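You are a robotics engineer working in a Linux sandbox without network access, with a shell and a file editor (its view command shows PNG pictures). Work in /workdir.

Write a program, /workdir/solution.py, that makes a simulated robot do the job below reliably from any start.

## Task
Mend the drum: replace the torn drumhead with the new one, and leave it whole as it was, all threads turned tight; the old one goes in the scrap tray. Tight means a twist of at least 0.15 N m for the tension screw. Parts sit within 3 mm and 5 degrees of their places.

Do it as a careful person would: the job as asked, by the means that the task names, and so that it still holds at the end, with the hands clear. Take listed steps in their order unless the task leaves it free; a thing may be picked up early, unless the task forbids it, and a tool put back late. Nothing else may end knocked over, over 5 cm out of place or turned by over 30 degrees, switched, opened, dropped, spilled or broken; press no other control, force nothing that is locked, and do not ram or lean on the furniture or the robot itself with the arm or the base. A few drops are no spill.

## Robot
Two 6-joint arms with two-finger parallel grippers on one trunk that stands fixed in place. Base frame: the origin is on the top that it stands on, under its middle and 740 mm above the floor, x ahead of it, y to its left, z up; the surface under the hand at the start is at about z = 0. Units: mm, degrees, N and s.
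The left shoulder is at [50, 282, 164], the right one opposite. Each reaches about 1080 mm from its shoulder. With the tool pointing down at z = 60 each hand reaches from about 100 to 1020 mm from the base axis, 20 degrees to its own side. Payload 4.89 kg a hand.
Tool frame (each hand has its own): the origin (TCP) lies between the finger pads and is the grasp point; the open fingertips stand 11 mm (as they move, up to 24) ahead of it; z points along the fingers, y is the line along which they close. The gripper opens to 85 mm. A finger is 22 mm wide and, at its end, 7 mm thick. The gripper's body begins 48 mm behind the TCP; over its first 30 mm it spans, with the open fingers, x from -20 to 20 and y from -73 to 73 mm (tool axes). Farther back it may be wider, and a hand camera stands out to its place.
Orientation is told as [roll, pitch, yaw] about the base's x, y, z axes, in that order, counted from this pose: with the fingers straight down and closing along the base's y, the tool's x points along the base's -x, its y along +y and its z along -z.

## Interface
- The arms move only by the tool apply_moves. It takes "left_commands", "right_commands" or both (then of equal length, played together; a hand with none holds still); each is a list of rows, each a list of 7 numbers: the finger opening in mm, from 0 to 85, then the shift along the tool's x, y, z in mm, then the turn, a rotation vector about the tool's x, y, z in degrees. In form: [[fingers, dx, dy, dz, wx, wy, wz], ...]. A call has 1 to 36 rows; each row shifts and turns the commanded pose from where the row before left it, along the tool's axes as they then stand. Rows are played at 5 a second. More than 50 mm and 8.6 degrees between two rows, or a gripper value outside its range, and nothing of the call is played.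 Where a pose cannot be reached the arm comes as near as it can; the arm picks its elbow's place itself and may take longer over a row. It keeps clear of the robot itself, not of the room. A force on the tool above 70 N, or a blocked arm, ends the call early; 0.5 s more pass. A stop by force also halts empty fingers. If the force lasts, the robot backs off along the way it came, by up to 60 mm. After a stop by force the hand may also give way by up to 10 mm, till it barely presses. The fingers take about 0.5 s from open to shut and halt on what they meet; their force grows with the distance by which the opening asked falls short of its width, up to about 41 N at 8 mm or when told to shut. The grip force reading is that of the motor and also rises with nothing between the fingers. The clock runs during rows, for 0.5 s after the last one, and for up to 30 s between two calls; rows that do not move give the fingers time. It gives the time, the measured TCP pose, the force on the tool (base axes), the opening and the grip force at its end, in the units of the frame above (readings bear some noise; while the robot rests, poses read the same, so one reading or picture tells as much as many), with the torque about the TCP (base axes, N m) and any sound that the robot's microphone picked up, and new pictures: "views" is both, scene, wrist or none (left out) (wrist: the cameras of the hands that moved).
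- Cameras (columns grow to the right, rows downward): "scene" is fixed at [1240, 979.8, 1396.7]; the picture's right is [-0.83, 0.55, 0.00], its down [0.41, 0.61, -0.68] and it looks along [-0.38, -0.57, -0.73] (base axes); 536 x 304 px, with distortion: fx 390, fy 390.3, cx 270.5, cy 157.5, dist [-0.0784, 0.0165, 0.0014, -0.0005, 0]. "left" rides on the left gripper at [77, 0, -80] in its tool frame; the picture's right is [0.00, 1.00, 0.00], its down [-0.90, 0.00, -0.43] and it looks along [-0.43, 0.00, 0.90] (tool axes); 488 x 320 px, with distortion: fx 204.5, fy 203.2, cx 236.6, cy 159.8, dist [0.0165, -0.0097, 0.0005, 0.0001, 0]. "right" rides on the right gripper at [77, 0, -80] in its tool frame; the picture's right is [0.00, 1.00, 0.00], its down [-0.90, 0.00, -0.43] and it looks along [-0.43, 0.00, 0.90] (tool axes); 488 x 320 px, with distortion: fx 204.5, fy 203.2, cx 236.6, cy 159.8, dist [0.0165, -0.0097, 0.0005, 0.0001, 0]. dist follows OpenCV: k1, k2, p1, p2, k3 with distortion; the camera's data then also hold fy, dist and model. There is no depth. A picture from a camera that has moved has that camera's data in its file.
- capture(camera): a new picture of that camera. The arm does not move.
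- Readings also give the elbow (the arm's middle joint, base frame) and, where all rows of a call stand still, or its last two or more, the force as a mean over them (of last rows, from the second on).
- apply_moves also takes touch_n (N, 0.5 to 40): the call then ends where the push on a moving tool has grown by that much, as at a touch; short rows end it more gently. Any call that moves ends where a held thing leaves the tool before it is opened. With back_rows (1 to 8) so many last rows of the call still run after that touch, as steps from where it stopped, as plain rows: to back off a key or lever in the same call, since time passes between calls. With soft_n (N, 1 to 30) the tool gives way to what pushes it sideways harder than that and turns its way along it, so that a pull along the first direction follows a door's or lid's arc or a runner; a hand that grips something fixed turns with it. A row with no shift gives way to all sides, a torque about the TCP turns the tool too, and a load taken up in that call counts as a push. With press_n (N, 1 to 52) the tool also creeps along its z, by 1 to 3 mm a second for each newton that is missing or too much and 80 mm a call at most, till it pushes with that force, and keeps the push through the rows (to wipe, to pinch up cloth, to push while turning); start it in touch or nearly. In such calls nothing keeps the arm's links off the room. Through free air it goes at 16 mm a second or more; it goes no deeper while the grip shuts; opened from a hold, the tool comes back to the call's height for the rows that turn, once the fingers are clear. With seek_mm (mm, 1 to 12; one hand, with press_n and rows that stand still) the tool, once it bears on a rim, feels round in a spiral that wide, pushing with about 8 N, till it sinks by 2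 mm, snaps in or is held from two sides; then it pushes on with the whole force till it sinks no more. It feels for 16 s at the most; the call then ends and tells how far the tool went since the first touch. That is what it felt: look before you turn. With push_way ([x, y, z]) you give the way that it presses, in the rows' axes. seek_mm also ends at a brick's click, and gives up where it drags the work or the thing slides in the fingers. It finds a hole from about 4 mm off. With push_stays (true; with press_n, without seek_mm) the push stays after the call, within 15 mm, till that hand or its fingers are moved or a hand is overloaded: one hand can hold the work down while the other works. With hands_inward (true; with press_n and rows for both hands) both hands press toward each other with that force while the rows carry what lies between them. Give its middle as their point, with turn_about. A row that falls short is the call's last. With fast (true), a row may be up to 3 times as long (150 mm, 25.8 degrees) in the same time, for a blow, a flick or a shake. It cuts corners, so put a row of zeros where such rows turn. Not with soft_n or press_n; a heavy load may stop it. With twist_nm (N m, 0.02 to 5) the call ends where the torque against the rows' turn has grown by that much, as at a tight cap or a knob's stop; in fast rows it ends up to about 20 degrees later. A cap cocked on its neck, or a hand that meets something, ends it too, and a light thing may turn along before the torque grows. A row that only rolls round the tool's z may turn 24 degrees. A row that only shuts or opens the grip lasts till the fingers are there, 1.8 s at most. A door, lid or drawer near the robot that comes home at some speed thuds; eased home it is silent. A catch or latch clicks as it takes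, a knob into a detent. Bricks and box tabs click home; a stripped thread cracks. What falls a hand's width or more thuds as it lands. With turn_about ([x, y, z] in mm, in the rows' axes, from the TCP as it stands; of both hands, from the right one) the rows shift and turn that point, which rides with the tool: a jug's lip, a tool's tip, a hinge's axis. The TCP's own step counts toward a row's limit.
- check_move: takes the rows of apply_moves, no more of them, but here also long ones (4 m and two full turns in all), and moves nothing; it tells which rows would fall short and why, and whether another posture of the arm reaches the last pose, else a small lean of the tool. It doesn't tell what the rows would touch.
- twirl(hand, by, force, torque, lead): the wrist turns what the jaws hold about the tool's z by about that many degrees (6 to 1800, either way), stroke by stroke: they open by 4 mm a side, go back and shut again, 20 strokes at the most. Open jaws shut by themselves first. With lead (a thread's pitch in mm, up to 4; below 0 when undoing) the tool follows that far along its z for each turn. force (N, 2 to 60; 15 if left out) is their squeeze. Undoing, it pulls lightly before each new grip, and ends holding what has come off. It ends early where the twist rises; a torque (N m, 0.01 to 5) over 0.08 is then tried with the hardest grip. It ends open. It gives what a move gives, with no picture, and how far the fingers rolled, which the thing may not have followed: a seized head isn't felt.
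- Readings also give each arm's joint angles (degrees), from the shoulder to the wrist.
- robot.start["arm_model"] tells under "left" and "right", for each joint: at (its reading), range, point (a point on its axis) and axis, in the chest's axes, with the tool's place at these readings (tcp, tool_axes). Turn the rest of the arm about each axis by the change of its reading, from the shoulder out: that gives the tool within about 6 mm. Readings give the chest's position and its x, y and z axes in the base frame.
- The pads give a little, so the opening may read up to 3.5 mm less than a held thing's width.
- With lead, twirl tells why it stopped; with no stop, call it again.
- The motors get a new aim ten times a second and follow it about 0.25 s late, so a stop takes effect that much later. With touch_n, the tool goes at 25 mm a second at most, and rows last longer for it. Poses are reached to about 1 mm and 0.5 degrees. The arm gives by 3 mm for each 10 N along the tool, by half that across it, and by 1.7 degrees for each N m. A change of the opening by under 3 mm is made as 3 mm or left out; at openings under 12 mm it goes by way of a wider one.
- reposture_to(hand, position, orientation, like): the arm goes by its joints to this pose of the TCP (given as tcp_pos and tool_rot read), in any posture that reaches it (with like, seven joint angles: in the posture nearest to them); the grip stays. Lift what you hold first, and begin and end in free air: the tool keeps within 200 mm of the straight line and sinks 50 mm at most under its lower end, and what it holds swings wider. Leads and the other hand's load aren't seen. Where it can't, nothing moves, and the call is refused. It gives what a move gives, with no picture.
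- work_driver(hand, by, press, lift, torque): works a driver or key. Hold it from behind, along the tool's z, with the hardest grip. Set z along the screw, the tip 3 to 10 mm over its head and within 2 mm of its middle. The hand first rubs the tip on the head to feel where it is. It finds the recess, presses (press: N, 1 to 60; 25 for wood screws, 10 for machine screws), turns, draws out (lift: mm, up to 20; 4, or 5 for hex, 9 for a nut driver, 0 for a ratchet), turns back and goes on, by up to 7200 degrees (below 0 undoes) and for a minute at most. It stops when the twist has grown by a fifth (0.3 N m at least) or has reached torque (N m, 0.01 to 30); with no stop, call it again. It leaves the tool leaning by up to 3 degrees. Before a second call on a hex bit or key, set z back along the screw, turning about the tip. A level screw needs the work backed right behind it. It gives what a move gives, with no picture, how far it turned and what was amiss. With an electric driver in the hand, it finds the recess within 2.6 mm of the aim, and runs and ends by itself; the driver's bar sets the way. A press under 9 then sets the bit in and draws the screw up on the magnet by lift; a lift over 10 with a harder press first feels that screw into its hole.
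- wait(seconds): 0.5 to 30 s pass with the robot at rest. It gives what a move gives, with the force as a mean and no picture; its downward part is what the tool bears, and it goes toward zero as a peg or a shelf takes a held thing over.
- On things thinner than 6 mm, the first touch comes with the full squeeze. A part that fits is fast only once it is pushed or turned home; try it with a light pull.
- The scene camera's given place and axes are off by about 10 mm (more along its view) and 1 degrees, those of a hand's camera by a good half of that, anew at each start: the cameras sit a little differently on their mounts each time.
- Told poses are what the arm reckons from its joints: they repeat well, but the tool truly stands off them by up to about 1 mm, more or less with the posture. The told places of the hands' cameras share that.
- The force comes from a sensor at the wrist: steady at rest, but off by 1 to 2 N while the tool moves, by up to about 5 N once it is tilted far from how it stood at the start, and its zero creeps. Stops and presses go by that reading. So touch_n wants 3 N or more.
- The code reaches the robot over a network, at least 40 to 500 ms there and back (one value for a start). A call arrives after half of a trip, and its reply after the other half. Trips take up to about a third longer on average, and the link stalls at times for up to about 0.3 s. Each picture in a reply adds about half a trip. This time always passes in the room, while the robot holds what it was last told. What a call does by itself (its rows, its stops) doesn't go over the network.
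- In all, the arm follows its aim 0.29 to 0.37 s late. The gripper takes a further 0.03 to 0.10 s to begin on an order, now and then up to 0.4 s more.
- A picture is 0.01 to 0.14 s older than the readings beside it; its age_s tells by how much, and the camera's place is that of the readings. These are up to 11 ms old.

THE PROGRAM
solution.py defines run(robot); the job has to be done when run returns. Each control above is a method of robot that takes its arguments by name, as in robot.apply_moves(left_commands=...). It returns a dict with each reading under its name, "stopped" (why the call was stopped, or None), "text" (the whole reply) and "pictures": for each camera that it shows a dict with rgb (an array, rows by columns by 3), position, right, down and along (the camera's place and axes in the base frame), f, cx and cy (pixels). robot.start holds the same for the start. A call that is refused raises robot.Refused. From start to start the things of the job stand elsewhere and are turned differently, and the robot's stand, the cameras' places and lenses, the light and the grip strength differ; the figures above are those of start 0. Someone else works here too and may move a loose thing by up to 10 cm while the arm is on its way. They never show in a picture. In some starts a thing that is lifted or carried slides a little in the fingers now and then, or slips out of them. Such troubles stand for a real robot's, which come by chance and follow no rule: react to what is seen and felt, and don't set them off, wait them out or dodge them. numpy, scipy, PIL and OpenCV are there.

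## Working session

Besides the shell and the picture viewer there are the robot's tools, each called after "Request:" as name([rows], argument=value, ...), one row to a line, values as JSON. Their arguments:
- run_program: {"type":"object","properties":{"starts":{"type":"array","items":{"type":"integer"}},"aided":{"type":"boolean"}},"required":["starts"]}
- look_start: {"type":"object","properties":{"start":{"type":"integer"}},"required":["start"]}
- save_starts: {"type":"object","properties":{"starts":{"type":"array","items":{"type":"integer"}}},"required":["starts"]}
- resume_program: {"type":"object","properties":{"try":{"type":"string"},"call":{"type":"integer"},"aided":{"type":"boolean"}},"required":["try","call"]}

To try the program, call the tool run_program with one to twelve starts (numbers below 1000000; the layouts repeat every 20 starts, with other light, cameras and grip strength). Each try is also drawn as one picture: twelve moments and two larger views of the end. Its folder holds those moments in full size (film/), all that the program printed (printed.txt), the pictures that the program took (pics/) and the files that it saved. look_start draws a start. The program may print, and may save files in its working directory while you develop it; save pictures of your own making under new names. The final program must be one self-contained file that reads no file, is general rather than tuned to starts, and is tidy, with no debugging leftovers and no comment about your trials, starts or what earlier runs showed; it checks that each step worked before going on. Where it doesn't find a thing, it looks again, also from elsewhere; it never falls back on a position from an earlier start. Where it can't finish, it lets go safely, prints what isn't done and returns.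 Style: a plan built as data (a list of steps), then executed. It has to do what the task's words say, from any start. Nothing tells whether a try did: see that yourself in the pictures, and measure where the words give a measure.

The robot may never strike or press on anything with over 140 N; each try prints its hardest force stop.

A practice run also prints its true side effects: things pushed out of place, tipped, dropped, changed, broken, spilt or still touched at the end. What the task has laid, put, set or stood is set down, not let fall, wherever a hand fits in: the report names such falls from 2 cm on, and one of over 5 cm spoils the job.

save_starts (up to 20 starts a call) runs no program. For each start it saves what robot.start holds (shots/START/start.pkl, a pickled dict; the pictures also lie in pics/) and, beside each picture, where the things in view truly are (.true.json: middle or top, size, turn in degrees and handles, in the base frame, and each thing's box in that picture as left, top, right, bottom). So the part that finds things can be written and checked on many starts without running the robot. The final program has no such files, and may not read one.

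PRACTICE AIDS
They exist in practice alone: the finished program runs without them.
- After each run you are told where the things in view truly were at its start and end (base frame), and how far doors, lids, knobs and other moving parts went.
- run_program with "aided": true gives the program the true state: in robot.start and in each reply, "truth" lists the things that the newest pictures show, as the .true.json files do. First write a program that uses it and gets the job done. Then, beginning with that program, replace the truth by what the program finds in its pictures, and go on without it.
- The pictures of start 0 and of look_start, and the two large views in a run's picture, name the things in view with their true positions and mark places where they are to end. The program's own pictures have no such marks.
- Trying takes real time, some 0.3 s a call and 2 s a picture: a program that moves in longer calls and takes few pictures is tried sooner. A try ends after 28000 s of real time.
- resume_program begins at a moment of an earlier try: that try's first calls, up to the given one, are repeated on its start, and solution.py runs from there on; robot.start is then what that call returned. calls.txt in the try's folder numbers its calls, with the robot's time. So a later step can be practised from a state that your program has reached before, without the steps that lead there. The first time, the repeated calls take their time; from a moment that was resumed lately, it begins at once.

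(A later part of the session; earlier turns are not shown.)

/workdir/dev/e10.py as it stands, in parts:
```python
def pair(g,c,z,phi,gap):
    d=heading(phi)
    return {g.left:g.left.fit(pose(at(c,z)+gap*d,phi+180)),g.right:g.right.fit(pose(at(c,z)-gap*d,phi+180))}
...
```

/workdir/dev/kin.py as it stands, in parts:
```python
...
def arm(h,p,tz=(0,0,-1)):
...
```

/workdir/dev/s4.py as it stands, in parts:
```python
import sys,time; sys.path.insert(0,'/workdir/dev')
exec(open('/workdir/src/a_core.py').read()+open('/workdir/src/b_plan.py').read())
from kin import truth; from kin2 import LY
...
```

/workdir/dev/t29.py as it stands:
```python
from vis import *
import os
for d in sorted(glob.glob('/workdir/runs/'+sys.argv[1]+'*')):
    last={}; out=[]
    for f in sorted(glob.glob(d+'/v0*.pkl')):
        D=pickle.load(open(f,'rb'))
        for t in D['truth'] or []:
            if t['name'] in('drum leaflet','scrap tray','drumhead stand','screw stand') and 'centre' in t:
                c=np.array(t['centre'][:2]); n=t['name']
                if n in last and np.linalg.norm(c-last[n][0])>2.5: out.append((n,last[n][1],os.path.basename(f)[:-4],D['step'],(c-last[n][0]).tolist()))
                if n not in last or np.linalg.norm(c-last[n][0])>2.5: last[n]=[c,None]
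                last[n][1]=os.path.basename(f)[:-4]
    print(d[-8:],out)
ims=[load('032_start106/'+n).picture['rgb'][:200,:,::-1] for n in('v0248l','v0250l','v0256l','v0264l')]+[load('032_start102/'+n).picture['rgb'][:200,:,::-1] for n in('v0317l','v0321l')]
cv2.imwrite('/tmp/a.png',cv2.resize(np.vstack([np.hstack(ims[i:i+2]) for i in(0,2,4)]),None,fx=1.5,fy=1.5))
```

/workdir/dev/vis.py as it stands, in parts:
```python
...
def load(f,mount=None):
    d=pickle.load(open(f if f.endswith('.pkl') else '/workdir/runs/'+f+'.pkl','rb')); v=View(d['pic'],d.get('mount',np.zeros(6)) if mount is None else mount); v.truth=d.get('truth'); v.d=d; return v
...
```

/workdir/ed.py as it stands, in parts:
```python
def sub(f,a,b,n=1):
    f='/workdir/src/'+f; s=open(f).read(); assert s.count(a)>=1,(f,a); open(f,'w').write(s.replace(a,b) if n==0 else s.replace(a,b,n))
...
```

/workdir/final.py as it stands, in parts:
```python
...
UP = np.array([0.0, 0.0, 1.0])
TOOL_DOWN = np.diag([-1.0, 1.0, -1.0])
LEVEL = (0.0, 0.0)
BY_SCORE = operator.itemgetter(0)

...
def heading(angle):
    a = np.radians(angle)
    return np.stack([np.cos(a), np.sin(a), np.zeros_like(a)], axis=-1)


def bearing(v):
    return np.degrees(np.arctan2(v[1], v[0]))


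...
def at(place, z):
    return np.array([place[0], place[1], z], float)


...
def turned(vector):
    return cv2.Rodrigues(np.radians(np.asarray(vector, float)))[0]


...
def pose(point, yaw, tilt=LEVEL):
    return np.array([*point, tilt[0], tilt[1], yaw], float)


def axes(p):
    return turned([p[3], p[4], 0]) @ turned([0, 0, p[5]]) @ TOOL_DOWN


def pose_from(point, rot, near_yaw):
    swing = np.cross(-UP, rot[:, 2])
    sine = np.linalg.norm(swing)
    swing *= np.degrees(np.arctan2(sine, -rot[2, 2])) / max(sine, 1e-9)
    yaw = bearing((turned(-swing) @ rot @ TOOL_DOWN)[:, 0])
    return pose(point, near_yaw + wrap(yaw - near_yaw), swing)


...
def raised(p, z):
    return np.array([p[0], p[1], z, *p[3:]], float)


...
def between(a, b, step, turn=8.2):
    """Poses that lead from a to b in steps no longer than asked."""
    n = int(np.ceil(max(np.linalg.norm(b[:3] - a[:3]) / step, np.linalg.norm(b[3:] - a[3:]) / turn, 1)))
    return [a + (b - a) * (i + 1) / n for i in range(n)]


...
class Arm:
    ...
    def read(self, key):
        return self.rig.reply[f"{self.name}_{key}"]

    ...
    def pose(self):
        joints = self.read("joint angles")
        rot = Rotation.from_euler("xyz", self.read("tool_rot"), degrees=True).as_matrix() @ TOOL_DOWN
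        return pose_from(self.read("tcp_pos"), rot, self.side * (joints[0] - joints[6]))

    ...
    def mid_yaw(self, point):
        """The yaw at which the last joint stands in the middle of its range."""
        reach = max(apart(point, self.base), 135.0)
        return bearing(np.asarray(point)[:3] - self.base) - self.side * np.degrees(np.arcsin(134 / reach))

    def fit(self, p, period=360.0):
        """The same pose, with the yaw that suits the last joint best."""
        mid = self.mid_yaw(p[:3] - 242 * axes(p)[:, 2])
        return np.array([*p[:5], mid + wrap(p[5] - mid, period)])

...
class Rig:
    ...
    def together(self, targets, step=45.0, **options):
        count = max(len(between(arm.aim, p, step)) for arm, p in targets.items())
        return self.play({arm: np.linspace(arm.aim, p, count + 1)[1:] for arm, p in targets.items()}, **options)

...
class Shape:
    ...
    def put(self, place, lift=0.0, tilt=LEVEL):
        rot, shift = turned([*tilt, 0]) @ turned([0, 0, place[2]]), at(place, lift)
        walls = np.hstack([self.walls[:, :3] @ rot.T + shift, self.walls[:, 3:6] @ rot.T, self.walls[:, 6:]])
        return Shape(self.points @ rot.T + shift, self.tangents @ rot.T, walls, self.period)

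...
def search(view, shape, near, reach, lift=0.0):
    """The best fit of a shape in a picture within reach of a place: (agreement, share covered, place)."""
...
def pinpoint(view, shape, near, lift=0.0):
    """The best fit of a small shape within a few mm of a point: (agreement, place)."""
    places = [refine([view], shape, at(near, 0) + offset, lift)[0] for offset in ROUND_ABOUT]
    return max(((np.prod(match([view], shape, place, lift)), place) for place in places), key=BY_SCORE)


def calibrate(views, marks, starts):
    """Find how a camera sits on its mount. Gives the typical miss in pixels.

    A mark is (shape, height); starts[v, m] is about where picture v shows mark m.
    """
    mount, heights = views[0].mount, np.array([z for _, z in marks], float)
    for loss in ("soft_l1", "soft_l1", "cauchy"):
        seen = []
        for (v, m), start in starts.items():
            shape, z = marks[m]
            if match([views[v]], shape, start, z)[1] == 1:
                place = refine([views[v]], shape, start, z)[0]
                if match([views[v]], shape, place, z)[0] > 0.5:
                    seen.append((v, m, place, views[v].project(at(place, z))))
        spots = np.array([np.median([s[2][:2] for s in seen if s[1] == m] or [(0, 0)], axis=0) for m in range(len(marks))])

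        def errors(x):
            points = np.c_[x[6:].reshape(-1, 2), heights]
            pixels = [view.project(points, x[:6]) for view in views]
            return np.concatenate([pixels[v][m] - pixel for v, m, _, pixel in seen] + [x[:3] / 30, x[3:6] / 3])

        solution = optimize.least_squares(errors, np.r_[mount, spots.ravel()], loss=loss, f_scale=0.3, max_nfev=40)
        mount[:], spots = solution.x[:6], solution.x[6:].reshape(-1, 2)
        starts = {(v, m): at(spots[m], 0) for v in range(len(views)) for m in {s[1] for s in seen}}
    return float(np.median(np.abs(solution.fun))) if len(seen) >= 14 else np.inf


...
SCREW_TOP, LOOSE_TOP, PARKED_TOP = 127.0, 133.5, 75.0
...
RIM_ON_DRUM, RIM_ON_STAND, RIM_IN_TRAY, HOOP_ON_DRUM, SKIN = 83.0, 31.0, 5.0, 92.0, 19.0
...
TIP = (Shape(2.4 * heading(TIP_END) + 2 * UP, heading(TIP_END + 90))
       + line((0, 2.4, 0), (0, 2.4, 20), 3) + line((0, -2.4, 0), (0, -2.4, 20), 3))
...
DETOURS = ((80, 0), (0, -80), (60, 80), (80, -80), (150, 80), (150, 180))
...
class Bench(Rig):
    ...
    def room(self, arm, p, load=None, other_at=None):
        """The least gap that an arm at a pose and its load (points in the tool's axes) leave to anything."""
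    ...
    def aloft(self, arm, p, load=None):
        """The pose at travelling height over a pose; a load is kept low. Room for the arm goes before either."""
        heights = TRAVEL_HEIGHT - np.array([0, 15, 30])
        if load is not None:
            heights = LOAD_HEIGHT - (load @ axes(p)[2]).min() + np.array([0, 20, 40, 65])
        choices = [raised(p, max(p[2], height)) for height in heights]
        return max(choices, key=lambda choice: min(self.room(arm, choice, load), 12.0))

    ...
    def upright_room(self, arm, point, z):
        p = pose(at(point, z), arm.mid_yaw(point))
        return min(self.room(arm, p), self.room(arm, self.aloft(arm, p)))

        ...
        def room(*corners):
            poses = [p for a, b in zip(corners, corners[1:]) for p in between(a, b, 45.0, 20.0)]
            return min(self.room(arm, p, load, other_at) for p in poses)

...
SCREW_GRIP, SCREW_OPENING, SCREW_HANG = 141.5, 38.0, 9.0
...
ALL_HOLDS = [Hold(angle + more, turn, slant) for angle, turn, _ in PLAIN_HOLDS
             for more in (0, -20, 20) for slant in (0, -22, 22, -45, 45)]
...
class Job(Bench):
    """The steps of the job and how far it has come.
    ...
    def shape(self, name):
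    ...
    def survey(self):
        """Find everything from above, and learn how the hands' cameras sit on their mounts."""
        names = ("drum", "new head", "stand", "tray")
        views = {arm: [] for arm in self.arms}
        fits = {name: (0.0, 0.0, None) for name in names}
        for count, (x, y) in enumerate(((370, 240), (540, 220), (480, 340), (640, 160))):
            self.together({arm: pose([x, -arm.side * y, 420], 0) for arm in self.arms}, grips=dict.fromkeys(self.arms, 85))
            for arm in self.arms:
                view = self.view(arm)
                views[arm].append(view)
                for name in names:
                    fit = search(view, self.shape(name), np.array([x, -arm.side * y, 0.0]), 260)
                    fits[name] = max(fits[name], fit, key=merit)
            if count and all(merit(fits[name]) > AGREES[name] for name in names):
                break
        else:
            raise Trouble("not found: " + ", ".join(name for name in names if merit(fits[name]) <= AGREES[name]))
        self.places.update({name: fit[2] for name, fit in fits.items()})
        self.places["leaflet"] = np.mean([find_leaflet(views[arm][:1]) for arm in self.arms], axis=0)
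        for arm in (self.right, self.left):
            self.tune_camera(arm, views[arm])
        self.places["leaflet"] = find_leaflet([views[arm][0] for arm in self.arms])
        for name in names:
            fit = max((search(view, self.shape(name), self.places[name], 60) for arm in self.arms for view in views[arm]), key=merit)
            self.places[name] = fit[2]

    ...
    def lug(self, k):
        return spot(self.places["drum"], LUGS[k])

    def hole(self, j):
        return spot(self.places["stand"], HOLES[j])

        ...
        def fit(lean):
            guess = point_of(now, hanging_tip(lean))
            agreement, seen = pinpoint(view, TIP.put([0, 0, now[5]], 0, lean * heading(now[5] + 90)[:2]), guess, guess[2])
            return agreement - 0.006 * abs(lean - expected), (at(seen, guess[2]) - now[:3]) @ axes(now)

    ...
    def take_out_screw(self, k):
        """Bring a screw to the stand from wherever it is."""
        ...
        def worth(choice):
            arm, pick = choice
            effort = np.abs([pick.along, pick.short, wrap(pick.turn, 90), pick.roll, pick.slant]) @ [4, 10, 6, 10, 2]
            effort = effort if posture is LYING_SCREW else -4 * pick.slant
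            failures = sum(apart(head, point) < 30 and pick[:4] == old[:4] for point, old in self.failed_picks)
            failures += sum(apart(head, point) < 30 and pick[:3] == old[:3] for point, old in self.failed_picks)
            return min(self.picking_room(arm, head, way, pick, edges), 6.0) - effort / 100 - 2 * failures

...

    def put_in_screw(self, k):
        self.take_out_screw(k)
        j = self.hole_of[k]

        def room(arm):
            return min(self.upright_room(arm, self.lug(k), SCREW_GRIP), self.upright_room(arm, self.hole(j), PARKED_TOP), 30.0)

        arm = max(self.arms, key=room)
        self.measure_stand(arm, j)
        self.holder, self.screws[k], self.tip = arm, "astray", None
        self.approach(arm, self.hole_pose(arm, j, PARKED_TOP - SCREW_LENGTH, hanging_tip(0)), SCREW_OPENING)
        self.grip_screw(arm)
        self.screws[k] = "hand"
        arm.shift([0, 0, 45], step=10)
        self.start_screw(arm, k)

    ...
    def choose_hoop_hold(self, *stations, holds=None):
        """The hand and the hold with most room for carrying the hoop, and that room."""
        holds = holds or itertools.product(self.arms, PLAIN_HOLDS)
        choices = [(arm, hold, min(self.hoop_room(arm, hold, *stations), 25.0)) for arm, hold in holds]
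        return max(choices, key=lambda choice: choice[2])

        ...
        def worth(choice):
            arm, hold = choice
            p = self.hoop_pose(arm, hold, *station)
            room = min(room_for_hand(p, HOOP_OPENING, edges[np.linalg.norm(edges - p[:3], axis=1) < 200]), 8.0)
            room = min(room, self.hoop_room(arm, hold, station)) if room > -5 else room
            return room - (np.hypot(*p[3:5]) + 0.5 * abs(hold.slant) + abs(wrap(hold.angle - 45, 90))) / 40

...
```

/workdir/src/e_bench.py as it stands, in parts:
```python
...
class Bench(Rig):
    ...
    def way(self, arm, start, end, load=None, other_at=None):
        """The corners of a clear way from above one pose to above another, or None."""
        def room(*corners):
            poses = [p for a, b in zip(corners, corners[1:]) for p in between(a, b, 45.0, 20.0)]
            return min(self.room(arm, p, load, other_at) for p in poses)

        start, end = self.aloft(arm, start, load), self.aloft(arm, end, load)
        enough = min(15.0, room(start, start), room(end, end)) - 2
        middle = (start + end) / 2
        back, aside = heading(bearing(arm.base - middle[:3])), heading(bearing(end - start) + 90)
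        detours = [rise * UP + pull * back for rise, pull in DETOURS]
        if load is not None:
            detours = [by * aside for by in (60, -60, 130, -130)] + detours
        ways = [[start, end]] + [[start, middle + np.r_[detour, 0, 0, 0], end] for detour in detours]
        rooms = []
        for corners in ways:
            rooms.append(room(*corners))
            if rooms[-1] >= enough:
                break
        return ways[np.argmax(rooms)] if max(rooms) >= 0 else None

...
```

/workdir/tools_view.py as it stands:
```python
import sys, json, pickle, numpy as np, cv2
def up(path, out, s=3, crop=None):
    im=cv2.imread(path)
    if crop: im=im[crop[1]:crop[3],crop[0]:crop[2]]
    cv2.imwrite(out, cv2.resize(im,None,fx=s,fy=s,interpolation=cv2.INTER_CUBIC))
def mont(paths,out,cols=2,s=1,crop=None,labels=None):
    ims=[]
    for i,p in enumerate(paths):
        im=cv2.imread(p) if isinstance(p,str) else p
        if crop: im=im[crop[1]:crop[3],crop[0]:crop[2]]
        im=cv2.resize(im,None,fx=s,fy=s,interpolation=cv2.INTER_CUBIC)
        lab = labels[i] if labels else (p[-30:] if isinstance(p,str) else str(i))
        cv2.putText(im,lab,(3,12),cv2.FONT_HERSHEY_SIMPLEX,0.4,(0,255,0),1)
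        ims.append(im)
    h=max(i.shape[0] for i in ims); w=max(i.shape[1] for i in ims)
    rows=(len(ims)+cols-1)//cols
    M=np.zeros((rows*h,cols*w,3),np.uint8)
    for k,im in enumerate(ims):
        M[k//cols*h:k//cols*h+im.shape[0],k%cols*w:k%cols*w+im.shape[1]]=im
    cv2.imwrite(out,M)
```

```bash
cd /workdir && grep -E '^!!|LOCATED|HOLD|PICK|INSPECT|TIP|== STEP' runs/042_start163/log.txt | cut -c1-220; python dev/t29.py 042 | cut -c1-200| head; grep -n -A22 PICK runs/042_start163/log.txt | cut -c1-200 | head -50; ls runs/042_start163/film
```

```text
== STEP recover 0 call 158 
   INSPECT [369.0, -284.0, 10.0] -> 0.0 TRUE [([165.0, 165.0, 9.0], 108.0, 79)]
   INSPECT [510.0, -320.0, 10.0] -> 0.0 TRUE [([165.0, 165.0, 9.0], 108.0, 79)]
   INSPECT [447.0, 286.0, 10.0] -> 0.4 [436.3, 290.2, 10.2] -94 lying TRUE [([165.0, 165.0, 9.0], 108.0, 79)]
   INSPECT [447.0, 238.0, 10.0] -> 0.0 TRUE [([165.0, 165.0, 9.0], 108.0, 79)]
   INSPECT [564.0, -116.0, 10.0] -> 0.0 TRUE [([165.0, 165.0, 9.0], 108.0, 79)]
   INSPECT [549.0, -20.0, 112.0] -> 0.0 TRUE [([165.0, 165.0, 9.0], 108.0, 79)]
   INSPECT [441.0, 565.0, 10.0] -> 0.0 TRUE [([165.0, 165.0, 9.0], 108.0, 79)]
   INSPECT [150.0, 166.0, 10.0] -> 0.48 [138.0, 160.7, 13.4] 12 lying TRUE [([165.0, 165.0, 9.0], 108.0, 79)]
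   INSPECT [351.0, -305.0, 10.0] -> 0.0 TRUE [([165.0, 174.0, 9.0], -169.0, 79)]
   PICK [138.0, 160.7, 13.4] 12 lying left (0, 0, 25, 180, 0, 45) room 100.0
!! TROUBLE Trouble('the screw is not between the fingers')
   INSPECT [153.0, 166.0, 10.0] -> 0.58 [150.7, 164.2, 13.7] 9 lying TRUE [([178.0, 167.0, 8.0], -116.0, 80)]
   PICK [150.7, 164.2, 13.7] 9 lying left (0, 0, 25, 180, 0, 45) room 100.0
!! TROUBLE Trouble('the left arm has no clear way')
!! TROUBLE Trouble('the left arm has no clear way')
!! TROUBLE Trouble('the left arm has no clear way')
!! TROUBLE Trouble('the left arm has no clear way')
== STEP let go call 294 
start163 [('drum leaflet', 'v0245l', 'v0247l', 'recover 0', [8.0, 4.0]), ('drum leaflet', 'v0256r', 'v0267l', 'recover 0', [11.0, -9.0])]
120:   PICK [138.0, 160.7, 13.4] 12 lying left (0, 0, 25, 180, 0, 45) room 100.0
121-#258 t=600.3 l [126.5, 158.9, 229.1] [0.1, 45.1, -168.2] F [-0.3, -2.4, -4.2] T [0.19, -0.36, 0.23] o 37.2 0.1 
122-#259 t=608.8 l [126.7, 158.6, 39.1] [0.1, 45.1, -168.1] F [-2.0, -1.9, -1.6] T [0.21, -0.4, 0.24] o 37.7 0.9 {'touch_n': 5.0}
123-#260 t=610.2 l [126.1, 158.8, 37.7] [0.1, 45.0, -168.1] F [-0.6, -2.5, -4.2] T [0.22, -0.41, 0.24] o 37.2 0.2 {'touch_n': 4} stopped in row 3 (left hand): TOUCH
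124-#261 t=611.2 l [126.8, 158.0, 39.8] [0.2, 45.0, -168.1] F [-1.0, -2.7, -4.3] T [0.22, -0.46, 0.24] o 37.2 0.1 
125-#262 t=612.7 l [126.8, 158.0, 39.8] [0.2, 45.0, -168.1] F [-1.04, -2.43, -4.19] T [0.18, -0.48, 0.22] o 0.0 30.7 
126-!! TROUBLE Trouble('the screw is not between the fingers')
127-#263 t=614.2 l [126.7, 158.0, 39.8] [0.2, 45.0, -168.1] F [-1.02, -2.45, -4.25] T [0.22, -0.42, 0.24] o 13.9 0.2 
128-#264 t=616.8 l [126.9, 159.3, 199.9] [0.2, 45.0, -168.1] F [-1.0, -2.4, -4.9] T [0.21, -0.51, 0.2] o 13.9 0.0 
129-#265 t=617.9 r [340.5, -288.5, 399.8] [0.0, -0.1, 0.2] F [-0.43, 0.17, -0.06] T [0.0, -0.07, -0.02] o 40.3 0.1 
130-#266 t=623.7 l [570.0, 112.2, 229.1] [0.1, 0.3, -4.5] F [-0.9, 0.4, -0.3] T [-0.06, -0.12, 0.01] o 13.9 0.0 
131-#267 view v0267l [('drum', [470.0, -34.0, 50.0], 86.0, 0), ('new', [429.0, -341.0, 40.0], 72.0, 0), ('hoop', [470.0, -34.0, 102.0], 86.0, 0), ('crew', [407.0, 38.0, 94.0], 86.0, 0), ('crew', [510.
132-   fit 150 0.86 1.0 [532.0, 112.6, -4.4] was [534.6, 114.6, -4.2]
133-   pin 24 0.49 [461.3, 117.9] off [-0.8, -0.0]
134-   pin 32 0.95 [461.1, 118.1] off [-1.1, 0.2]
135-   pin 24 0.43 [548.2, 108.5] off [-7.0, -2.3]
136-   pin 32 0.94 [556.3, 110.6] off [1.1, -0.2]
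137-   pin 24 0.31 [594.2, 109.0] off [-7.5, 1.8]
138-   pin 32 0.83 [602.7, 107.1] off [0.9, -0.1]
139-#268 t=627.2 l [502.5, -35.2, 304.7] [0.3, 0.1, -4.5] F [-0.2, 0.7, 0.0] T [-0.1, 0.0, 0.01] o 13.9 0.1 
140-#269 view v0269l [('drum', [470.0, -34.0, 50.0], 86.0, 0), ('new', [429.0, -341.0, 40.0], 72.0, 0), ('hoop', [470.0, -34.0, 102.0], 86.0, 0), ('crew', [407.0, 38.0, 94.0], 86.0, 0), ('crew', [510.
141-   fit 150 0.78 1.0 [468.8, -33.3, 41.1] was [471.4, -32.4, 41.2]
142-#270 t=629.5 l [587.4, 26.9, 229.5] [0.0, -0.1, -4.1] F [-0.5, 0.2, 0.0] T [-0.02, -0.08, -0.01] o 13.9 0.1 
--
157:   PICK [150.7, 164.2, 13.7] 9 lying left (0, 0, 25, 180, 0, 45) room 100.0
158-#282 t=654.0 l [139.2, 162.6, 215.0] [0.2, 44.9, -170.9] F [-1.0, -2.0, -4.4] T [0.13, -0.44, 0.18] o 36.7 0.1 
159-#283 t=661.9 l [139.9, 162.5, 39.1] [0.1, 44.8, -171.0] F [-0.6, -2.5, -4.3] T [0.18, -0.43, 0.26] o 36.7 0.1 {'touch_n': 5.0}
160-#284 t=664.9 l [139.6, 162.4, 26.3] [0.3, 44.9, -170.9] F [-1.1, -2.4, -3.3] T [0.15, -0.43, 0.23] o 36.7 0.1 {'touch_n': 4} stopped in row 12 (left hand): TOUCH
161-#285 t=665.9 l [139.6, 162.5, 27.7] [0.2, 44.8, -171.0] F [-0.8, -2.5, -4.4] T [0.18, -0.45, 0.23] o 36.7 0.1 
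162-#286 t=667.4 l [139.5, 162.5, 27.9] [-0.1, 45.2, -171.6] F [-0.65, -2.47, -4.34] T [0.18, -0.46, 0.24] o 24.5 41.7 
163-#287 t=669.8 l [139.4, 162.7, 67.5] [-0.1, 45.1, -171.6] F [-0.5, -2.5, -5.6] T [0.2, -0.48, 0.24] o 24.5 41.2 {'touch_n': 5.0}
164-!! TROUBLE Trouble('the left arm has no clear way')
165-#288 t=677.9 l [139.9, 162.7, 174.4] [-0.2, 45.1, -171.6] F [-0.4, -2.4, -5.1] T [0.18, -0.42, 0.24] o 24.5 41.8 {'touch_n': 4}
166-#289 t=680.5 l [140.3, 162.8, 201.0] [-0.1, 45.1, -171.6] F [-1.0, -2.4, -5.2] T [0.17, -0.49, 0.21] o 24.5 41.9 {'touch_n': 4}
167-#290 t=681.6 r [340.5, -288.5, 399.8] [0.0, -0.1, 0.2] F [-0.35, 0.3, -0.11] T [-0.02, -0.07, -0.02] o 40.3 0.1 
168-!! TROUBLE Trouble('the left arm has no clear way')
169-#291 t=682.8 l [140.3, 162.7, 200.9] [-0.1, 45.1, -171.6] F [-0.84, -2.44, -5.3] T [0.17, -0.45, 0.22] o 24.5 41.3 {'touch_n': 4}
170-#292 t=683.8 r [340.5, -288.5, 399.8] [0.0, -0.1, 0.2] F [-0.36, 0.28, -0.1] T [-0.07, -0.05, -0.01] o 40.3 0.1 
171-!! TROUBLE Trouble('the left arm has no clear way')
172-#293 t=684.9 l [140.3, 162.7, 200.9] [-0.1, 45.1, -171.6] F [-0.81, -2.5, -5.26] T [0.19, -0.5, 0.23] o 24.5 41.8 {'touch_n': 4}
173-#294 t=685.9 r [340.5, -288.5, 399.8] [0.0, -0.1, 0.2] F [-0.33, 0.29, -0.08] T [-0.03, -0.09, -0.02] o 40.3 0.1 
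174-!! TROUBLE Trouble('the left arm has no clear way')
175-== STEP let go call 294 
176-#295 t=687.0 l [140.3, 162.7, 200.9] [-0.1, 45.1, -171.6] F [-0.79, -2.49, -5.24] T [0.19, -0.44, 0.24] o 24.5 41.5 {'touch_n': 4}
177-#296 t=688.1 r [340.5, -288.5, 399.8] [0.0, -0.1, 0.2] F [-0.35, 0.26, -0.09] T [0.0, -0.07, -0.02] o 40.3 0.0 
178-#297 t=696.2 l [139.8, 162.9, 94.4] [-0.1, 45.1, -171.6] F [-0.7, -2.7, -4.5] T [0.21, -0.4, 0.28] o 24.5 42.0 {'touch_n': 4}
179-#298 t=701.8 l [140.4, 163.0, 28.1] [-0.1, 45.2, -171.6] F [-0.6, -2.7, -3.6] T [0.17, -0.45, 0.24] o 24.0 41.9 {'touch_n': 4} stopped in row 23 (left hand): TOUCH
00_0s.png
01_30s.png
02_72s.png
03_106s.png
04_136s.png
05_175s.png
06_224s.png
07_285s.png
08_357s.png
09_470s.png
10_590s.png
11_707s.png
```

View /workdir/runs/042_start163/film.png

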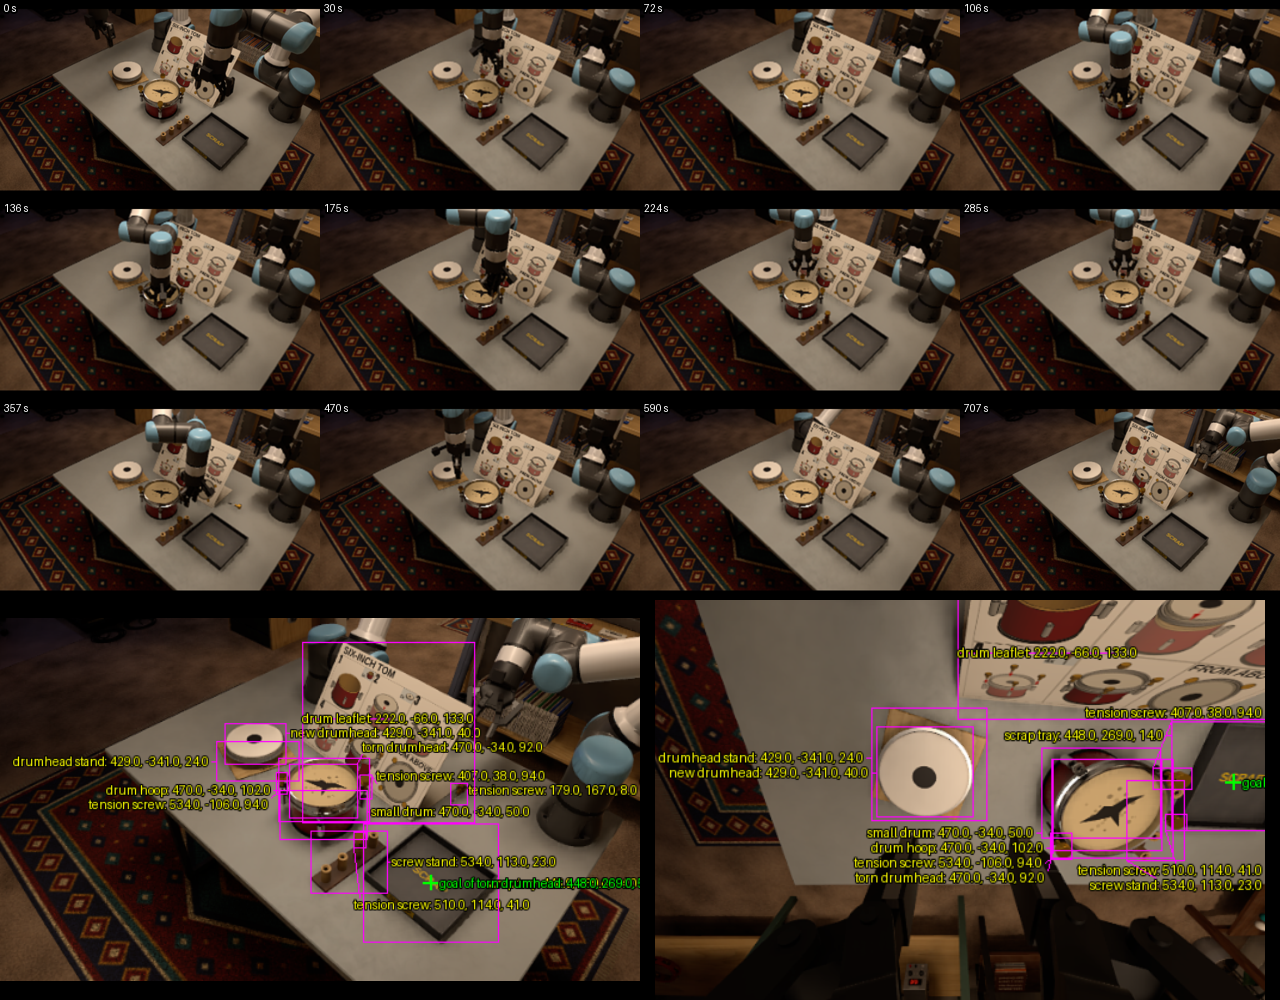

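```bash
cd /workdir && cat dev/vis.py | head -60; sed -n 100,120p runs/042_start163/log.txt | cut -c1-170; grep -n -B3 -A6 'view v0245l' runs/042_start163/log.txt | cut -c1-170
```

```text
import pickle,time,glob,sys,re
sys.path.insert(0,'/workdir')
from tools_view import mont
exec(''.join(open(f).read() for f in sorted(glob.glob('/workdir/src/[a-z]_*.py'))))
from kin import truth
from kin2 import LY
from concurrent.futures import ProcessPoolExecutor
np.set_printoptions(precision=2,suppress=True,linewidth=170)
def load(f,mount=None):
    d=pickle.load(open(f if f.endswith('.pkl') else '/workdir/runs/'+f+'.pkl','rb')); v=View(d['pic'],d.get('mount',np.zeros(6)) if mount is None else mount); v.truth=d.get('truth'); v.d=d; return v
def tru(v,name):
    t=[t for t in v.truth if t['name']==name and 'centre' in t][0]; return np.array([*t['centre'][:2],t['yaw']],float)
TN={'drum':('small drum',45),'new head':('new drumhead',0),'stand':('screw stand',-90),'tray':('scrap tray',0)}
def tp(s,n):
    t=truth(s%20)[TN[n][0]]; return np.array([*t['centre'][:2],t['yaw']+TN[n][1]],float)
def draw(v,shapes,s=3):
    im=cv2.resize(v.picture['rgb'][...,::-1],None,fx=s,fy=s,interpolation=cv2.INTER_CUBIC)
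    for sh in shapes:
        for u,ok in zip(v.project(sh.points),v.sees(sh)):
            if ok and abs(u).max()<2000: cv2.circle(im,tuple(np.round((u+.5)*s-.5).astype(int)),1,(0,255,0),-1)
    return im
STARTS=[1,3,5,6,8,9,10,11,13,17,18,19]
class Rb: start=pickle.load(open('/workdir/shots/0/start.pkl','rb'))
#240 t=557.2 l [126.7, 175.4, 230.1] [-0.1, 0.2, 158.5] F [-0.2, -0.3, 0.3] T [0.03, -0.02, 0.02] o 85.2 0.0 
#241 view v0241l [('drum', [470.0, -34.0, 50.0], 86.0, 0), ('new', [429.0, -341.0, 40.0], 72.0, 0), ('hoop', [470.0, -34.0, 102.0], 86.0, 0), ('crew', [407.0, 38.0, 94.0]
#242 t=559.9 l [98.6, 150.1, 230.3] [0.1, 0.2, -166.7] F [0.1, 0.1, 0.1] T [-0.01, 0.03, 0.01] o 85.2 0.1 
#243 view v0243l [('drum', [470.0, -34.0, 50.0], 86.0, 0), ('new', [429.0, -341.0, 40.0], 72.0, 0), ('hoop', [470.0, -34.0, 102.0], 86.0, 0), ('crew', [407.0, 38.0, 94.0]
#244 t=561.9 l [116.4, 192.6, 230.3] [0.1, -0.3, -176.6] F [-0.5, -0.7, 0.2] T [0.1, -0.08, 0.0] o 85.2 0.2 
#245 view v0245l [('drum', [470.0, -34.0, 50.0], 86.0, 0), ('new', [429.0, -341.0, 40.0], 72.0, 0), ('hoop', [470.0, -34.0, 102.0], 86.0, 0), ('crew', [407.0, 38.0, 94.0]
   INSPECT [150.0, 166.0, 10.0] -> 0.48 [138.0, 160.7, 13.4] 12 lying TRUE [([165.0, 165.0, 9.0], 108.0, 79)]
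#246 t=572.4 l [182.6, 232.1, 378.8] [-0.2, -0.2, 0.1] F [-0.5, -0.2, -0.2] T [0.01, -0.06, 0.01] o 85.2 0.0 
#247 view v0247l [('drum', [470.0, -34.0, 50.0], 86.0, 0), ('new', [429.0, -341.0, 40.0], 72.0, 0), ('hoop', [470.0, -34.0, 102.0], 86.0, 0), ('crew', [407.0, 38.0, 94.0]
#248 t=574.9 l [341.2, 327.1, 399.8] [0.0, 0.2, 0.0] F [-0.3, -0.2, -0.1] T [0.02, -0.04, 0.02] o 85.2 0.0 
#249 t=578.6 r [345.5, -328.9, 230.3] [-0.1, -0.1, -102.7] F [-0.3, 0.3, 0.4] T [-0.02, -0.04, 0.0] o 40.3 0.0 
#250 view v0250r [('drum', [470.0, -34.0, 50.0], 86.0, 0), ('new', [429.0, -341.0, 40.0], 72.0, 0), ('hoop', [470.0, -34.0, 102.0], 86.0, 0), ('crew', [407.0, 38.0, 94.0]
#251 t=582.0 r [373.5, -314.3, 230.1] [0.1, 0.1, -22.3] F [-0.5, -0.1, 0.2] T [0.01, -0.08, -0.03] o 40.3 0.1 
#252 view v0252r [('drum', [470.0, -34.0, 50.0], 86.0, 0), ('new', [429.0, -341.0, 40.0], 72.0, 0), ('hoop', [470.0, -34.0, 102.0], 86.0, 0), ('crew', [407.0, 38.0, 94.0]
#253 t=585.4 r [363.6, -284.3, 229.9] [-0.2, 0.2, 57.4] F [0.0, 0.0, 0.0] T [0.02, 0.0, -0.03] o 40.3 0.1 
#254 view v0254r [('drum', [470.0, -34.0, 50.0], 86.0, 0), ('new', [429.0, -341.0, 40.0], 72.0, 0), ('hoop', [470.0, -34.0, 102.0], 86.0, 0), ('crew', [407.0, 38.0, 94.0]
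   INSPECT [351.0, -305.0, 10.0] -> 0.0 TRUE [([165.0, 174.0, 9.0], -169.0, 79)]
#255 t=590.4 r [258.3, -345.7, 379.2] [0.1, 0.2, -90.1] F [0.5, 0.3, -0.2] T [-0.04, 0.09, -0.02] o 40.3 0.1 
#256 view v0256r [('drum', [470.0, -34.0, 50.0], 86.0, 0), ('new', [429.0, -341.0, 40.0], 72.0, 0), ('hoop', [470.0, -34.0, 102.0], 86.0, 0), ('crew', [407.0, 38.0, 94.0]
#257 t=594.1 r [340.5, -288.4, 399.9] [0.0, 0.0, 0.3] F [-0.6, 0.1, -0.3] T [0.0, -0.1, -0.01] o 40.3 0.1 
   PICK [138.0, 160.7, 13.4] 12 lying left (0, 0, 25, 180, 0, 45) room 100.0
102-#242 t=559.9 l [98.6, 150.1, 230.3] [0.1, 0.2, -166.7] F [0.1, 0.1, 0.1] T [-0.01, 0.03, 0.01] o 85.2 0.1 
103-#243 view v0243l [('drum', [470.0, -34.0, 50.0], 86.0, 0), ('new', [429.0, -341.0, 40.0], 72.0, 0), ('hoop', [470.0, -34.0, 102.0], 86.0, 0), ('crew', [407.0, 38.0, 9
104-#244 t=561.9 l [116.4, 192.6, 230.3] [0.1, -0.3, -176.6] F [-0.5, -0.7, 0.2] T [0.1, -0.08, 0.0] o 85.2 0.2 
105:#245 view v0245l [('drum', [470.0, -34.0, 50.0], 86.0, 0), ('new', [429.0, -341.0, 40.0], 72.0, 0), ('hoop', [470.0, -34.0, 102.0], 86.0, 0), ('crew', [407.0, 38.0, 9
106-   INSPECT [150.0, 166.0, 10.0] -> 0.48 [138.0, 160.7, 13.4] 12 lying TRUE [([165.0, 165.0, 9.0], 108.0, 79)]
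107-#246 t=572.4 l [182.6, 232.1, 378.8] [-0.2, -0.2, 0.1] F [-0.5, -0.2, -0.2] T [0.01, -0.06, 0.01] o 85.2 0.0 
108-#247 view v0247l [('drum', [470.0, -34.0, 50.0], 86.0, 0), ('new', [429.0, -341.0, 40.0], 72.0, 0), ('hoop', [470.0, -34.0, 102.0], 86.0, 0), ('crew', [407.0, 38.0, 9
109-#248 t=574.9 l [341.2, 327.1, 399.8] [0.0, 0.2, 0.0] F [-0.3, -0.2, -0.1] T [0.02, -0.04, 0.02] o 85.2 0.0 
110-#249 t=578.6 r [345.5, -328.9, 230.3] [-0.1, -0.1, -102.7] F [-0.3, 0.3, 0.4] T [-0.02, -0.04, 0.0] o 40.3 0.0 
111-#250 view v0250r [('drum', [470.0, -34.0, 50.0], 86.0, 0), ('new', [429.0, -341.0, 40.0], 72.0, 0), ('hoop', [470.0, -34.0, 102.0], 86.0, 0), ('crew', [407.0, 38.0, 9
```

```bash
cd /workdir && cat > /tmp/t.py <<'E'
exec(open('/workdir/dev/vis.py').read())
import os
fs=sorted(glob.glob('runs/042_start163/v0*.pkl')); v=load(fs[-1]); st=v.d['state']
J=Job(Rb); J.__dict__.update(st); arm=J.left
print(J.places)
for yaw in (-171.6,188.4):
  p=pose_from(np.array([139.9,162.7,200.9]),Rotation.from_euler('xyz',[-0.1,45.1,-171.6],degrees=True).as_matrix()@TOOL_DOWN,yaw)
  print(p,arm.mid_yaw(p[:3]-242*axes(p)[:,2]),J.room(arm,p),J.room(arm,J.aloft(arm,p)))
  mid=arm.mid_yaw(J.places['drum'])
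  off=np.clip(p[5]-mid,-130,130); y=mid+off
  end=arm.fit(pose(at(J.places['drum'],230)+(20+1.2*36)*heading(y),y)); print('end',end,J.room(arm,end))
  s=J.aloft(arm,p)
  print([round(J.room(arm,q)) for q in between(s,end,45,20)])
  for rise,pull in DETOURS:
    m=(s+end)/2; m[:3]+=rise*UP+pull*heading(bearing(arm.base-m[:3]))
    print(rise,pull,[round(J.room(arm,q)) for a,b in((s,m),(m,end)) for q in between(a,b,45,20)])
  for z in (300,350,400,450):
    m=raised(s,z); e=raised(end,z)
    print(z,[round(J.room(arm,q)) for a,b in((s,m),(m,e),(e,end)) for q in between(a,b,45,20)])
E
python /tmp/t.py
```

```text
Traceback (most recent call last):
  File "/tmp/t.py", line 1, in <module>
    exec(open('/workdir/dev/vis.py').read())
    ~~~~^^^^^^^^^^^^^^^^^^^^^^^^^^^^^^^^^^^^
  File "<string>", line 5, in <module>
ModuleNotFoundError: No module named 'kin'
```

```bash
cd /workdir && PYTHONPATH=dev python /tmp/t.py
```

```text
Traceback (most recent call last):
  File "/tmp/t.py", line 1, in <module>
    exec(open('/workdir/dev/vis.py').read())
    ~~~~^^^^^^^^^^^^^^^^^^^^^^^^^^^^^^^^^^^^
  File "<string>", line 3, in <module>
  File "/workdir/tools_view.py", line 1, in <module>
    import sys, json, pickle, numpy as np, cv2
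ModuleNotFoundError: No module named 'cv2'
```

```bash
cd /workdir && echo $PYTHONPATH; PYTHONPATH=$PYTHONPATH:dev python /tmp/t.py
```

```text
{'drum': array([468.85, -33.31,  41.08]), 'new head': array([ 430.89, -338.24,    0.  ]), 'stand': array([531.95, 112.59,  -4.41]), 'tray': array([444.31, 270.66,  -2.73]), 'leaflet': array([202.57, -58.96,  -0.78])}
[ 139.9   162.7   200.9     6.7   -44.6  -171.56] -80.72909417703674 20.531440099032622 13.585805199122671
end [ 407.73  -49.37  230.      0.      0.   -165.27] 138.4872747670308
[-15, -16, 14, 53, 92, 123, 147, 138]
80 0 [-12, 8, 37, 70, 103, 119, 135, 150, 146, 138]
0 -80 [-13, -20, -6, 25, 57, 89, 127, 131, 138]
60 80 [-10, 25, 59, 78, 99, 119, 140, 154, 138]
80 -80 [-13, 1, 29, 61, 96, 133, 148, 135, 138]
150 80 [-10, 15, 48, 80, 114, 115, 124, 136, 147, 159, 152, 138]
150 180 [-13, 18, 58, 99, 95, 95, 99, 112, 126, 140, 154, 157, 138]
300 [-7, 17, 26, 45, 74, 102, 130, 159, 151, 138, 138, 138]
350 [-9, 22, 67, 71, 81, 102, 127, 155, 163, 143, 133, 138, 138, 138]
400 [-5, 6, 43, 80, 117, 120, 126, 141, 160, 184, 157, 136, 126, 131, 138, 138, 138]
450 [-6, 11, 50, 89, 128, 167, 169, 173, 184, 200, 191, 163, 143, 133, 126, 130, 137, 138, 138]
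[139.9  162.7  200.9    6.7  -44.6  188.44] -80.72909417703674 -100.0 -100.0
end [463.64  29.68 230.     0.     0.    94.73] 147.5378544593157
[-100, -100, -100, -100, -100, 134, 159, 148]
80 0 [-100, -100, -100, -100, -100, -100, 145, 163, 165, 148]
0 -80 [-100, -100, -100, -100, -100, -100, 141, 157, 148]
60 80 [-100, -100, -100, -100, 104, 127, 152, 164, 148]
80 -80 [-100, -100, -100, -100, -100, -100, -100, 175, 166, 148]
150 80 [-100, -100, -100, -100, -100, -100, 129, 143, 157, 171, 163, 148]
150 180 [-100, -100, -100, -100, -100, 86, 98, 115, 132, 149, 166, 162, 148]
300 [-100, -100, -100, -100, -100, -100, -100, 168, 172, 152, 150, 148]
350 [-100, -100, -100, -100, -100, -100, -100, -100, 190, 173, 152, 152, 151, 148]
400 [-100, -100, -100, -100, -100, -100, -100, -100, -100, 190, 172, 151, 152, 152, 151, 148]
450 [-100, -100, -100, -100, -100, -100, -100, -100, -100, -100, 189, 170, 148, 151, 152, 152, 151, 148]
```

```bash
cd /workdir && cat > /tmp/e.py <<'E'
from ed import *
sub('e_bench.py','''        rooms = []
''','''        outward = np.array([0, -60 * arm.side, 40, 0, 0, 0])
        ways += [[start, start + outward, end], [start, end + outward, end]]
        rooms = []
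''')
E
python /tmp/e.py; cat >> /tmp/t.py <<'E'
p[5]=-171.56; end=np.array([407.73,-49.37,230,0,0,-165.27])
w=J.way(arm,p,end); print(w); print([round(J.room(arm,q)) for a,b in zip(w,w[1:]) for q in between(a,b,20,10)])
print(J.way(arm,end,p))
E
PYTHONPATH=$PYTHONPATH:dev python /tmp/t.py | tail -4; for l in "c_vision.py 300" "e_bench.py 115" "f_job.py 147" "f_job.py 164" "f_job.py 317" "f_job.py 538" "f_job.py 653" "f_job.py 708" "f_job.py 761"; do set -- $l; sed -n "$2p" src/$1; done
```

```text
450 [-100, -100, -100, -100, -100, -100, -100, -100, -100, -100, 189, 170, 148, 151, 152, 152, 151, 148]
[array([ 139.9 ,  162.7 ,  215.  ,    6.7 ,  -44.6 , -171.56]), array([ 139.9 ,  222.7 ,  255.  ,    6.7 ,  -44.6 , -171.56]), array([ 407.73,  -49.37,  230.  ,    0.  ,    0.  , -165.27])]
[9, 4, 6, 17, 2, 0, 8, 10, 14, 18, 26, 37, 49, 63, 77, 92, 106, 117, 127, 138, 149, 150, 143, 138]
[array([ 407.73,  -49.37,  230.  ,    0.  ,    0.  , -165.27]), array([ 139.9 ,  222.7 ,  255.  ,    6.7 ,  -44.6 , -171.56]), array([ 139.9 ,  162.7 ,  215.  ,    6.7 ,  -44.6 , -171.56])]
        spots = np.array([np.median([s[2][:2] for s in seen if s[1] == m] or [(0, 0)], axis=0) for m in range(len(marks))])
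            viewpoint = arm.fit(pose(at(point, height) + turned([0, 0, yaw + turn]) @ [ahead, aside, 0] + shift, yaw + turn))
            self.together({arm: pose([x, -arm.side * y, 420], 0) for arm in self.arms}, grips=dict.fromkeys(self.arms, 85))
            fit = max((search(view, self.shape(name), self.places[name], 60) for arm in self.arms for view in views[arm]), key=merit)
            agreement, seen = pinpoint(view, TIP.put([0, 0, now[5]], 0, lean * heading(now[5] + 90)[:2]), guess, guess[2])
            return min(self.upright_room(arm, self.lug(k), SCREW_GRIP), self.upright_room(arm, self.hole(j), PARKED_TOP), 30.0)
        ranked = sorted(((worth(choice), choice) for choice in itertools.product(self.arms, ALL_HOLDS)), key=lambda pair: -pair[0])
                best = max(best, (*self.choose_hoop_hold(station, (place, 0.0), holds=holds), place), key=lambda way: way[2])
            best = max(best, (*self.choose_hoop_hold((place, 0.0), (drum, HOOP_ON_DRUM)), place), key=lambda way: way[2])
```

```bash
cd /workdir && cat > /tmp/e.py <<'E'
from ed import *
sub('c_vision.py','''        spots = np.array([np.median([s[2][:2] for s in seen if s[1] == m] or [(0, 0)], axis=0) for m in range(len(marks))])
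''','''        spots = np.array([np.median([place[:2] for _, m, place, _ in seen if m == mark] or [(0, 0)], axis=0)
                          for mark in range(len(marks))])
''')
sub('c_vision.py','''for v in range(len(views)) for m in {s[1] for s in seen}}''','''for v in range(len(views)) for _, m, _, _ in seen}''')
sub('e_bench.py','''            viewpoint = arm.fit(pose(at(point, height) + turned([0, 0, yaw + turn]) @ [ahead, aside, 0] + shift, yaw + turn))
''','''            offset = turned([0, 0, yaw + turn]) @ [ahead, aside, 0] + shift
            viewpoint = arm.fit(pose(at(point, height) + offset, yaw + turn))
''')
sub('f_job.py','''            self.together({arm: pose([x, -arm.side * y, 420], 0) for arm in self.arms}, grips=dict.fromkeys(self.arms, 85))
''','''            viewpoints = {arm: pose([x, -arm.side * y, 420], 0) for arm in self.arms}
            self.together(viewpoints, grips=dict.fromkeys(self.arms, 85))
''')
sub('f_job.py','''fit = search(view, self.shape(name), np.array([x, -arm.side * y, 0.0]), 260)''','''fit = search(view, self.shape(name), at(viewpoints[arm], 0), 260)''')
sub('f_job.py','''            fit = max((search(view, self.shape(name), self.places[name], 60) for arm in self.arms for view in views[arm]), key=merit)
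            self.places[name] = fit[2]
''','''            found = [search(view, self.shape(name), self.places[name], 60) for arm in self.arms for view in views[arm]]
            self.places[name] = max(found, key=merit)[2]
''')
sub('f_job.py','''            agreement, seen = pinpoint(view, TIP.put([0, 0, now[5]], 0, lean * heading(now[5] + 90)[:2]), guess, guess[2])
''','''            shape = TIP.put([0, 0, now[5]], 0, lean * heading(now[5] + 90)[:2])
            agreement, seen = pinpoint(view, shape, guess, guess[2])
''')
sub('f_job.py','''            return min(self.upright_room(arm, self.lug(k), SCREW_GRIP), self.upright_room(arm, self.hole(j), PARKED_TOP), 30.0)
''','''            at_lug = self.upright_room(arm, self.lug(k), SCREW_GRIP)
            return min(at_lug, self.upright_room(arm, self.hole(j), PARKED_TOP), 30.0)
''')
sub('f_job.py','''        ranked = sorted(((worth(choice), choice) for choice in itertools.product(self.arms, ALL_HOLDS)), key=lambda pair: -pair[0])
''','''        ranked = [(worth(choice), choice) for choice in itertools.product(self.arms, ALL_HOLDS)]
        ranked.sort(key=BY_SCORE, reverse=True)
''')
sub('f_job.py','''                best = max(best, (*self.choose_hoop_hold(station, (place, 0.0), holds=holds), place), key=lambda way: way[2])
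''','''                best = max(best, (*self.choose_hoop_hold(station, (place, 0.0), holds=holds), place), key=BY_ROOM)
''')
sub('f_job.py','''(drum, HOOP_ON_DRUM)), place), key=lambda way: way[2])''','''(drum, HOOP_ON_DRUM)), place), key=BY_ROOM)''')
sub('f_job.py','''        return max(choices, key=lambda choice: choice[2])''','''        return max(choices, key=BY_ROOM)''')
sub('a_core.py','''BY_SCORE = operator.itemgetter(0)''','''BY_SCORE, BY_ROOM = operator.itemgetter(0), operator.itemgetter(2)''')
sub('f_job.py','''    def put_in_screw(self, k):
        self.take_out_screw(k)
        j = self.hole_of[k]

        def room(arm):
            at_lug = self.upright_room(arm, self.lug(k), SCREW_GRIP)
            return min(at_lug, self.upright_room(arm, self.hole(j), PARKED_TOP), 30.0)

        arm = max(self.arms, key=room)
''','''    def put_in_screw(self, k):
        """Take a screw from the stand and start it in its lug. After a setback it first goes back to the stand."""
        def room(arm):
            at_lug = self.upright_room(arm, self.lug(k), SCREW_GRIP)
            return min(at_lug, self.upright_room(arm, self.hole(j), PARKED_TOP), 30.0)

        self.take_out_screw(k)
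        j = self.hole_of[k]
        arm = max(self.arms, key=room)
''')
E
python /tmp/e.py; ./mk.sh; awk 'length>120 {print FILENAME": "FNR": "length}' final.py; python -m pyflakes final.py 2>&1 | head; python - <<'E'
import re,ast
src=open('/workdir/final.py').read()
t=ast.parse(src)
names=set()
for n in ast.walk(t):
    if isinstance(n,(ast.FunctionDef,ast.ClassDef)): names.add(n.name)
    if isinstance(n,ast.Name) and isinstance(n.ctx,ast.Store): names.add(n.id)
    if isinstance(n,ast.Attribute) and isinstance(n.ctx,ast.Store): names.add(n.attr)
    if isinstance(n,ast.arg): names.add(n.arg)
for n in sorted(names):
    if len(re.findall(r'\b'+n+r'\b',src))<2: print('unused',n)
E
wc final.py
```

```text
python3.13: No module named pyflakes
unused __add__
 1976 12095 99314 final.py
```

```bash
cd /workdir && cp -r src v/src_043 && ./mk.sh src/dev.py
```

```text
(no output)
```

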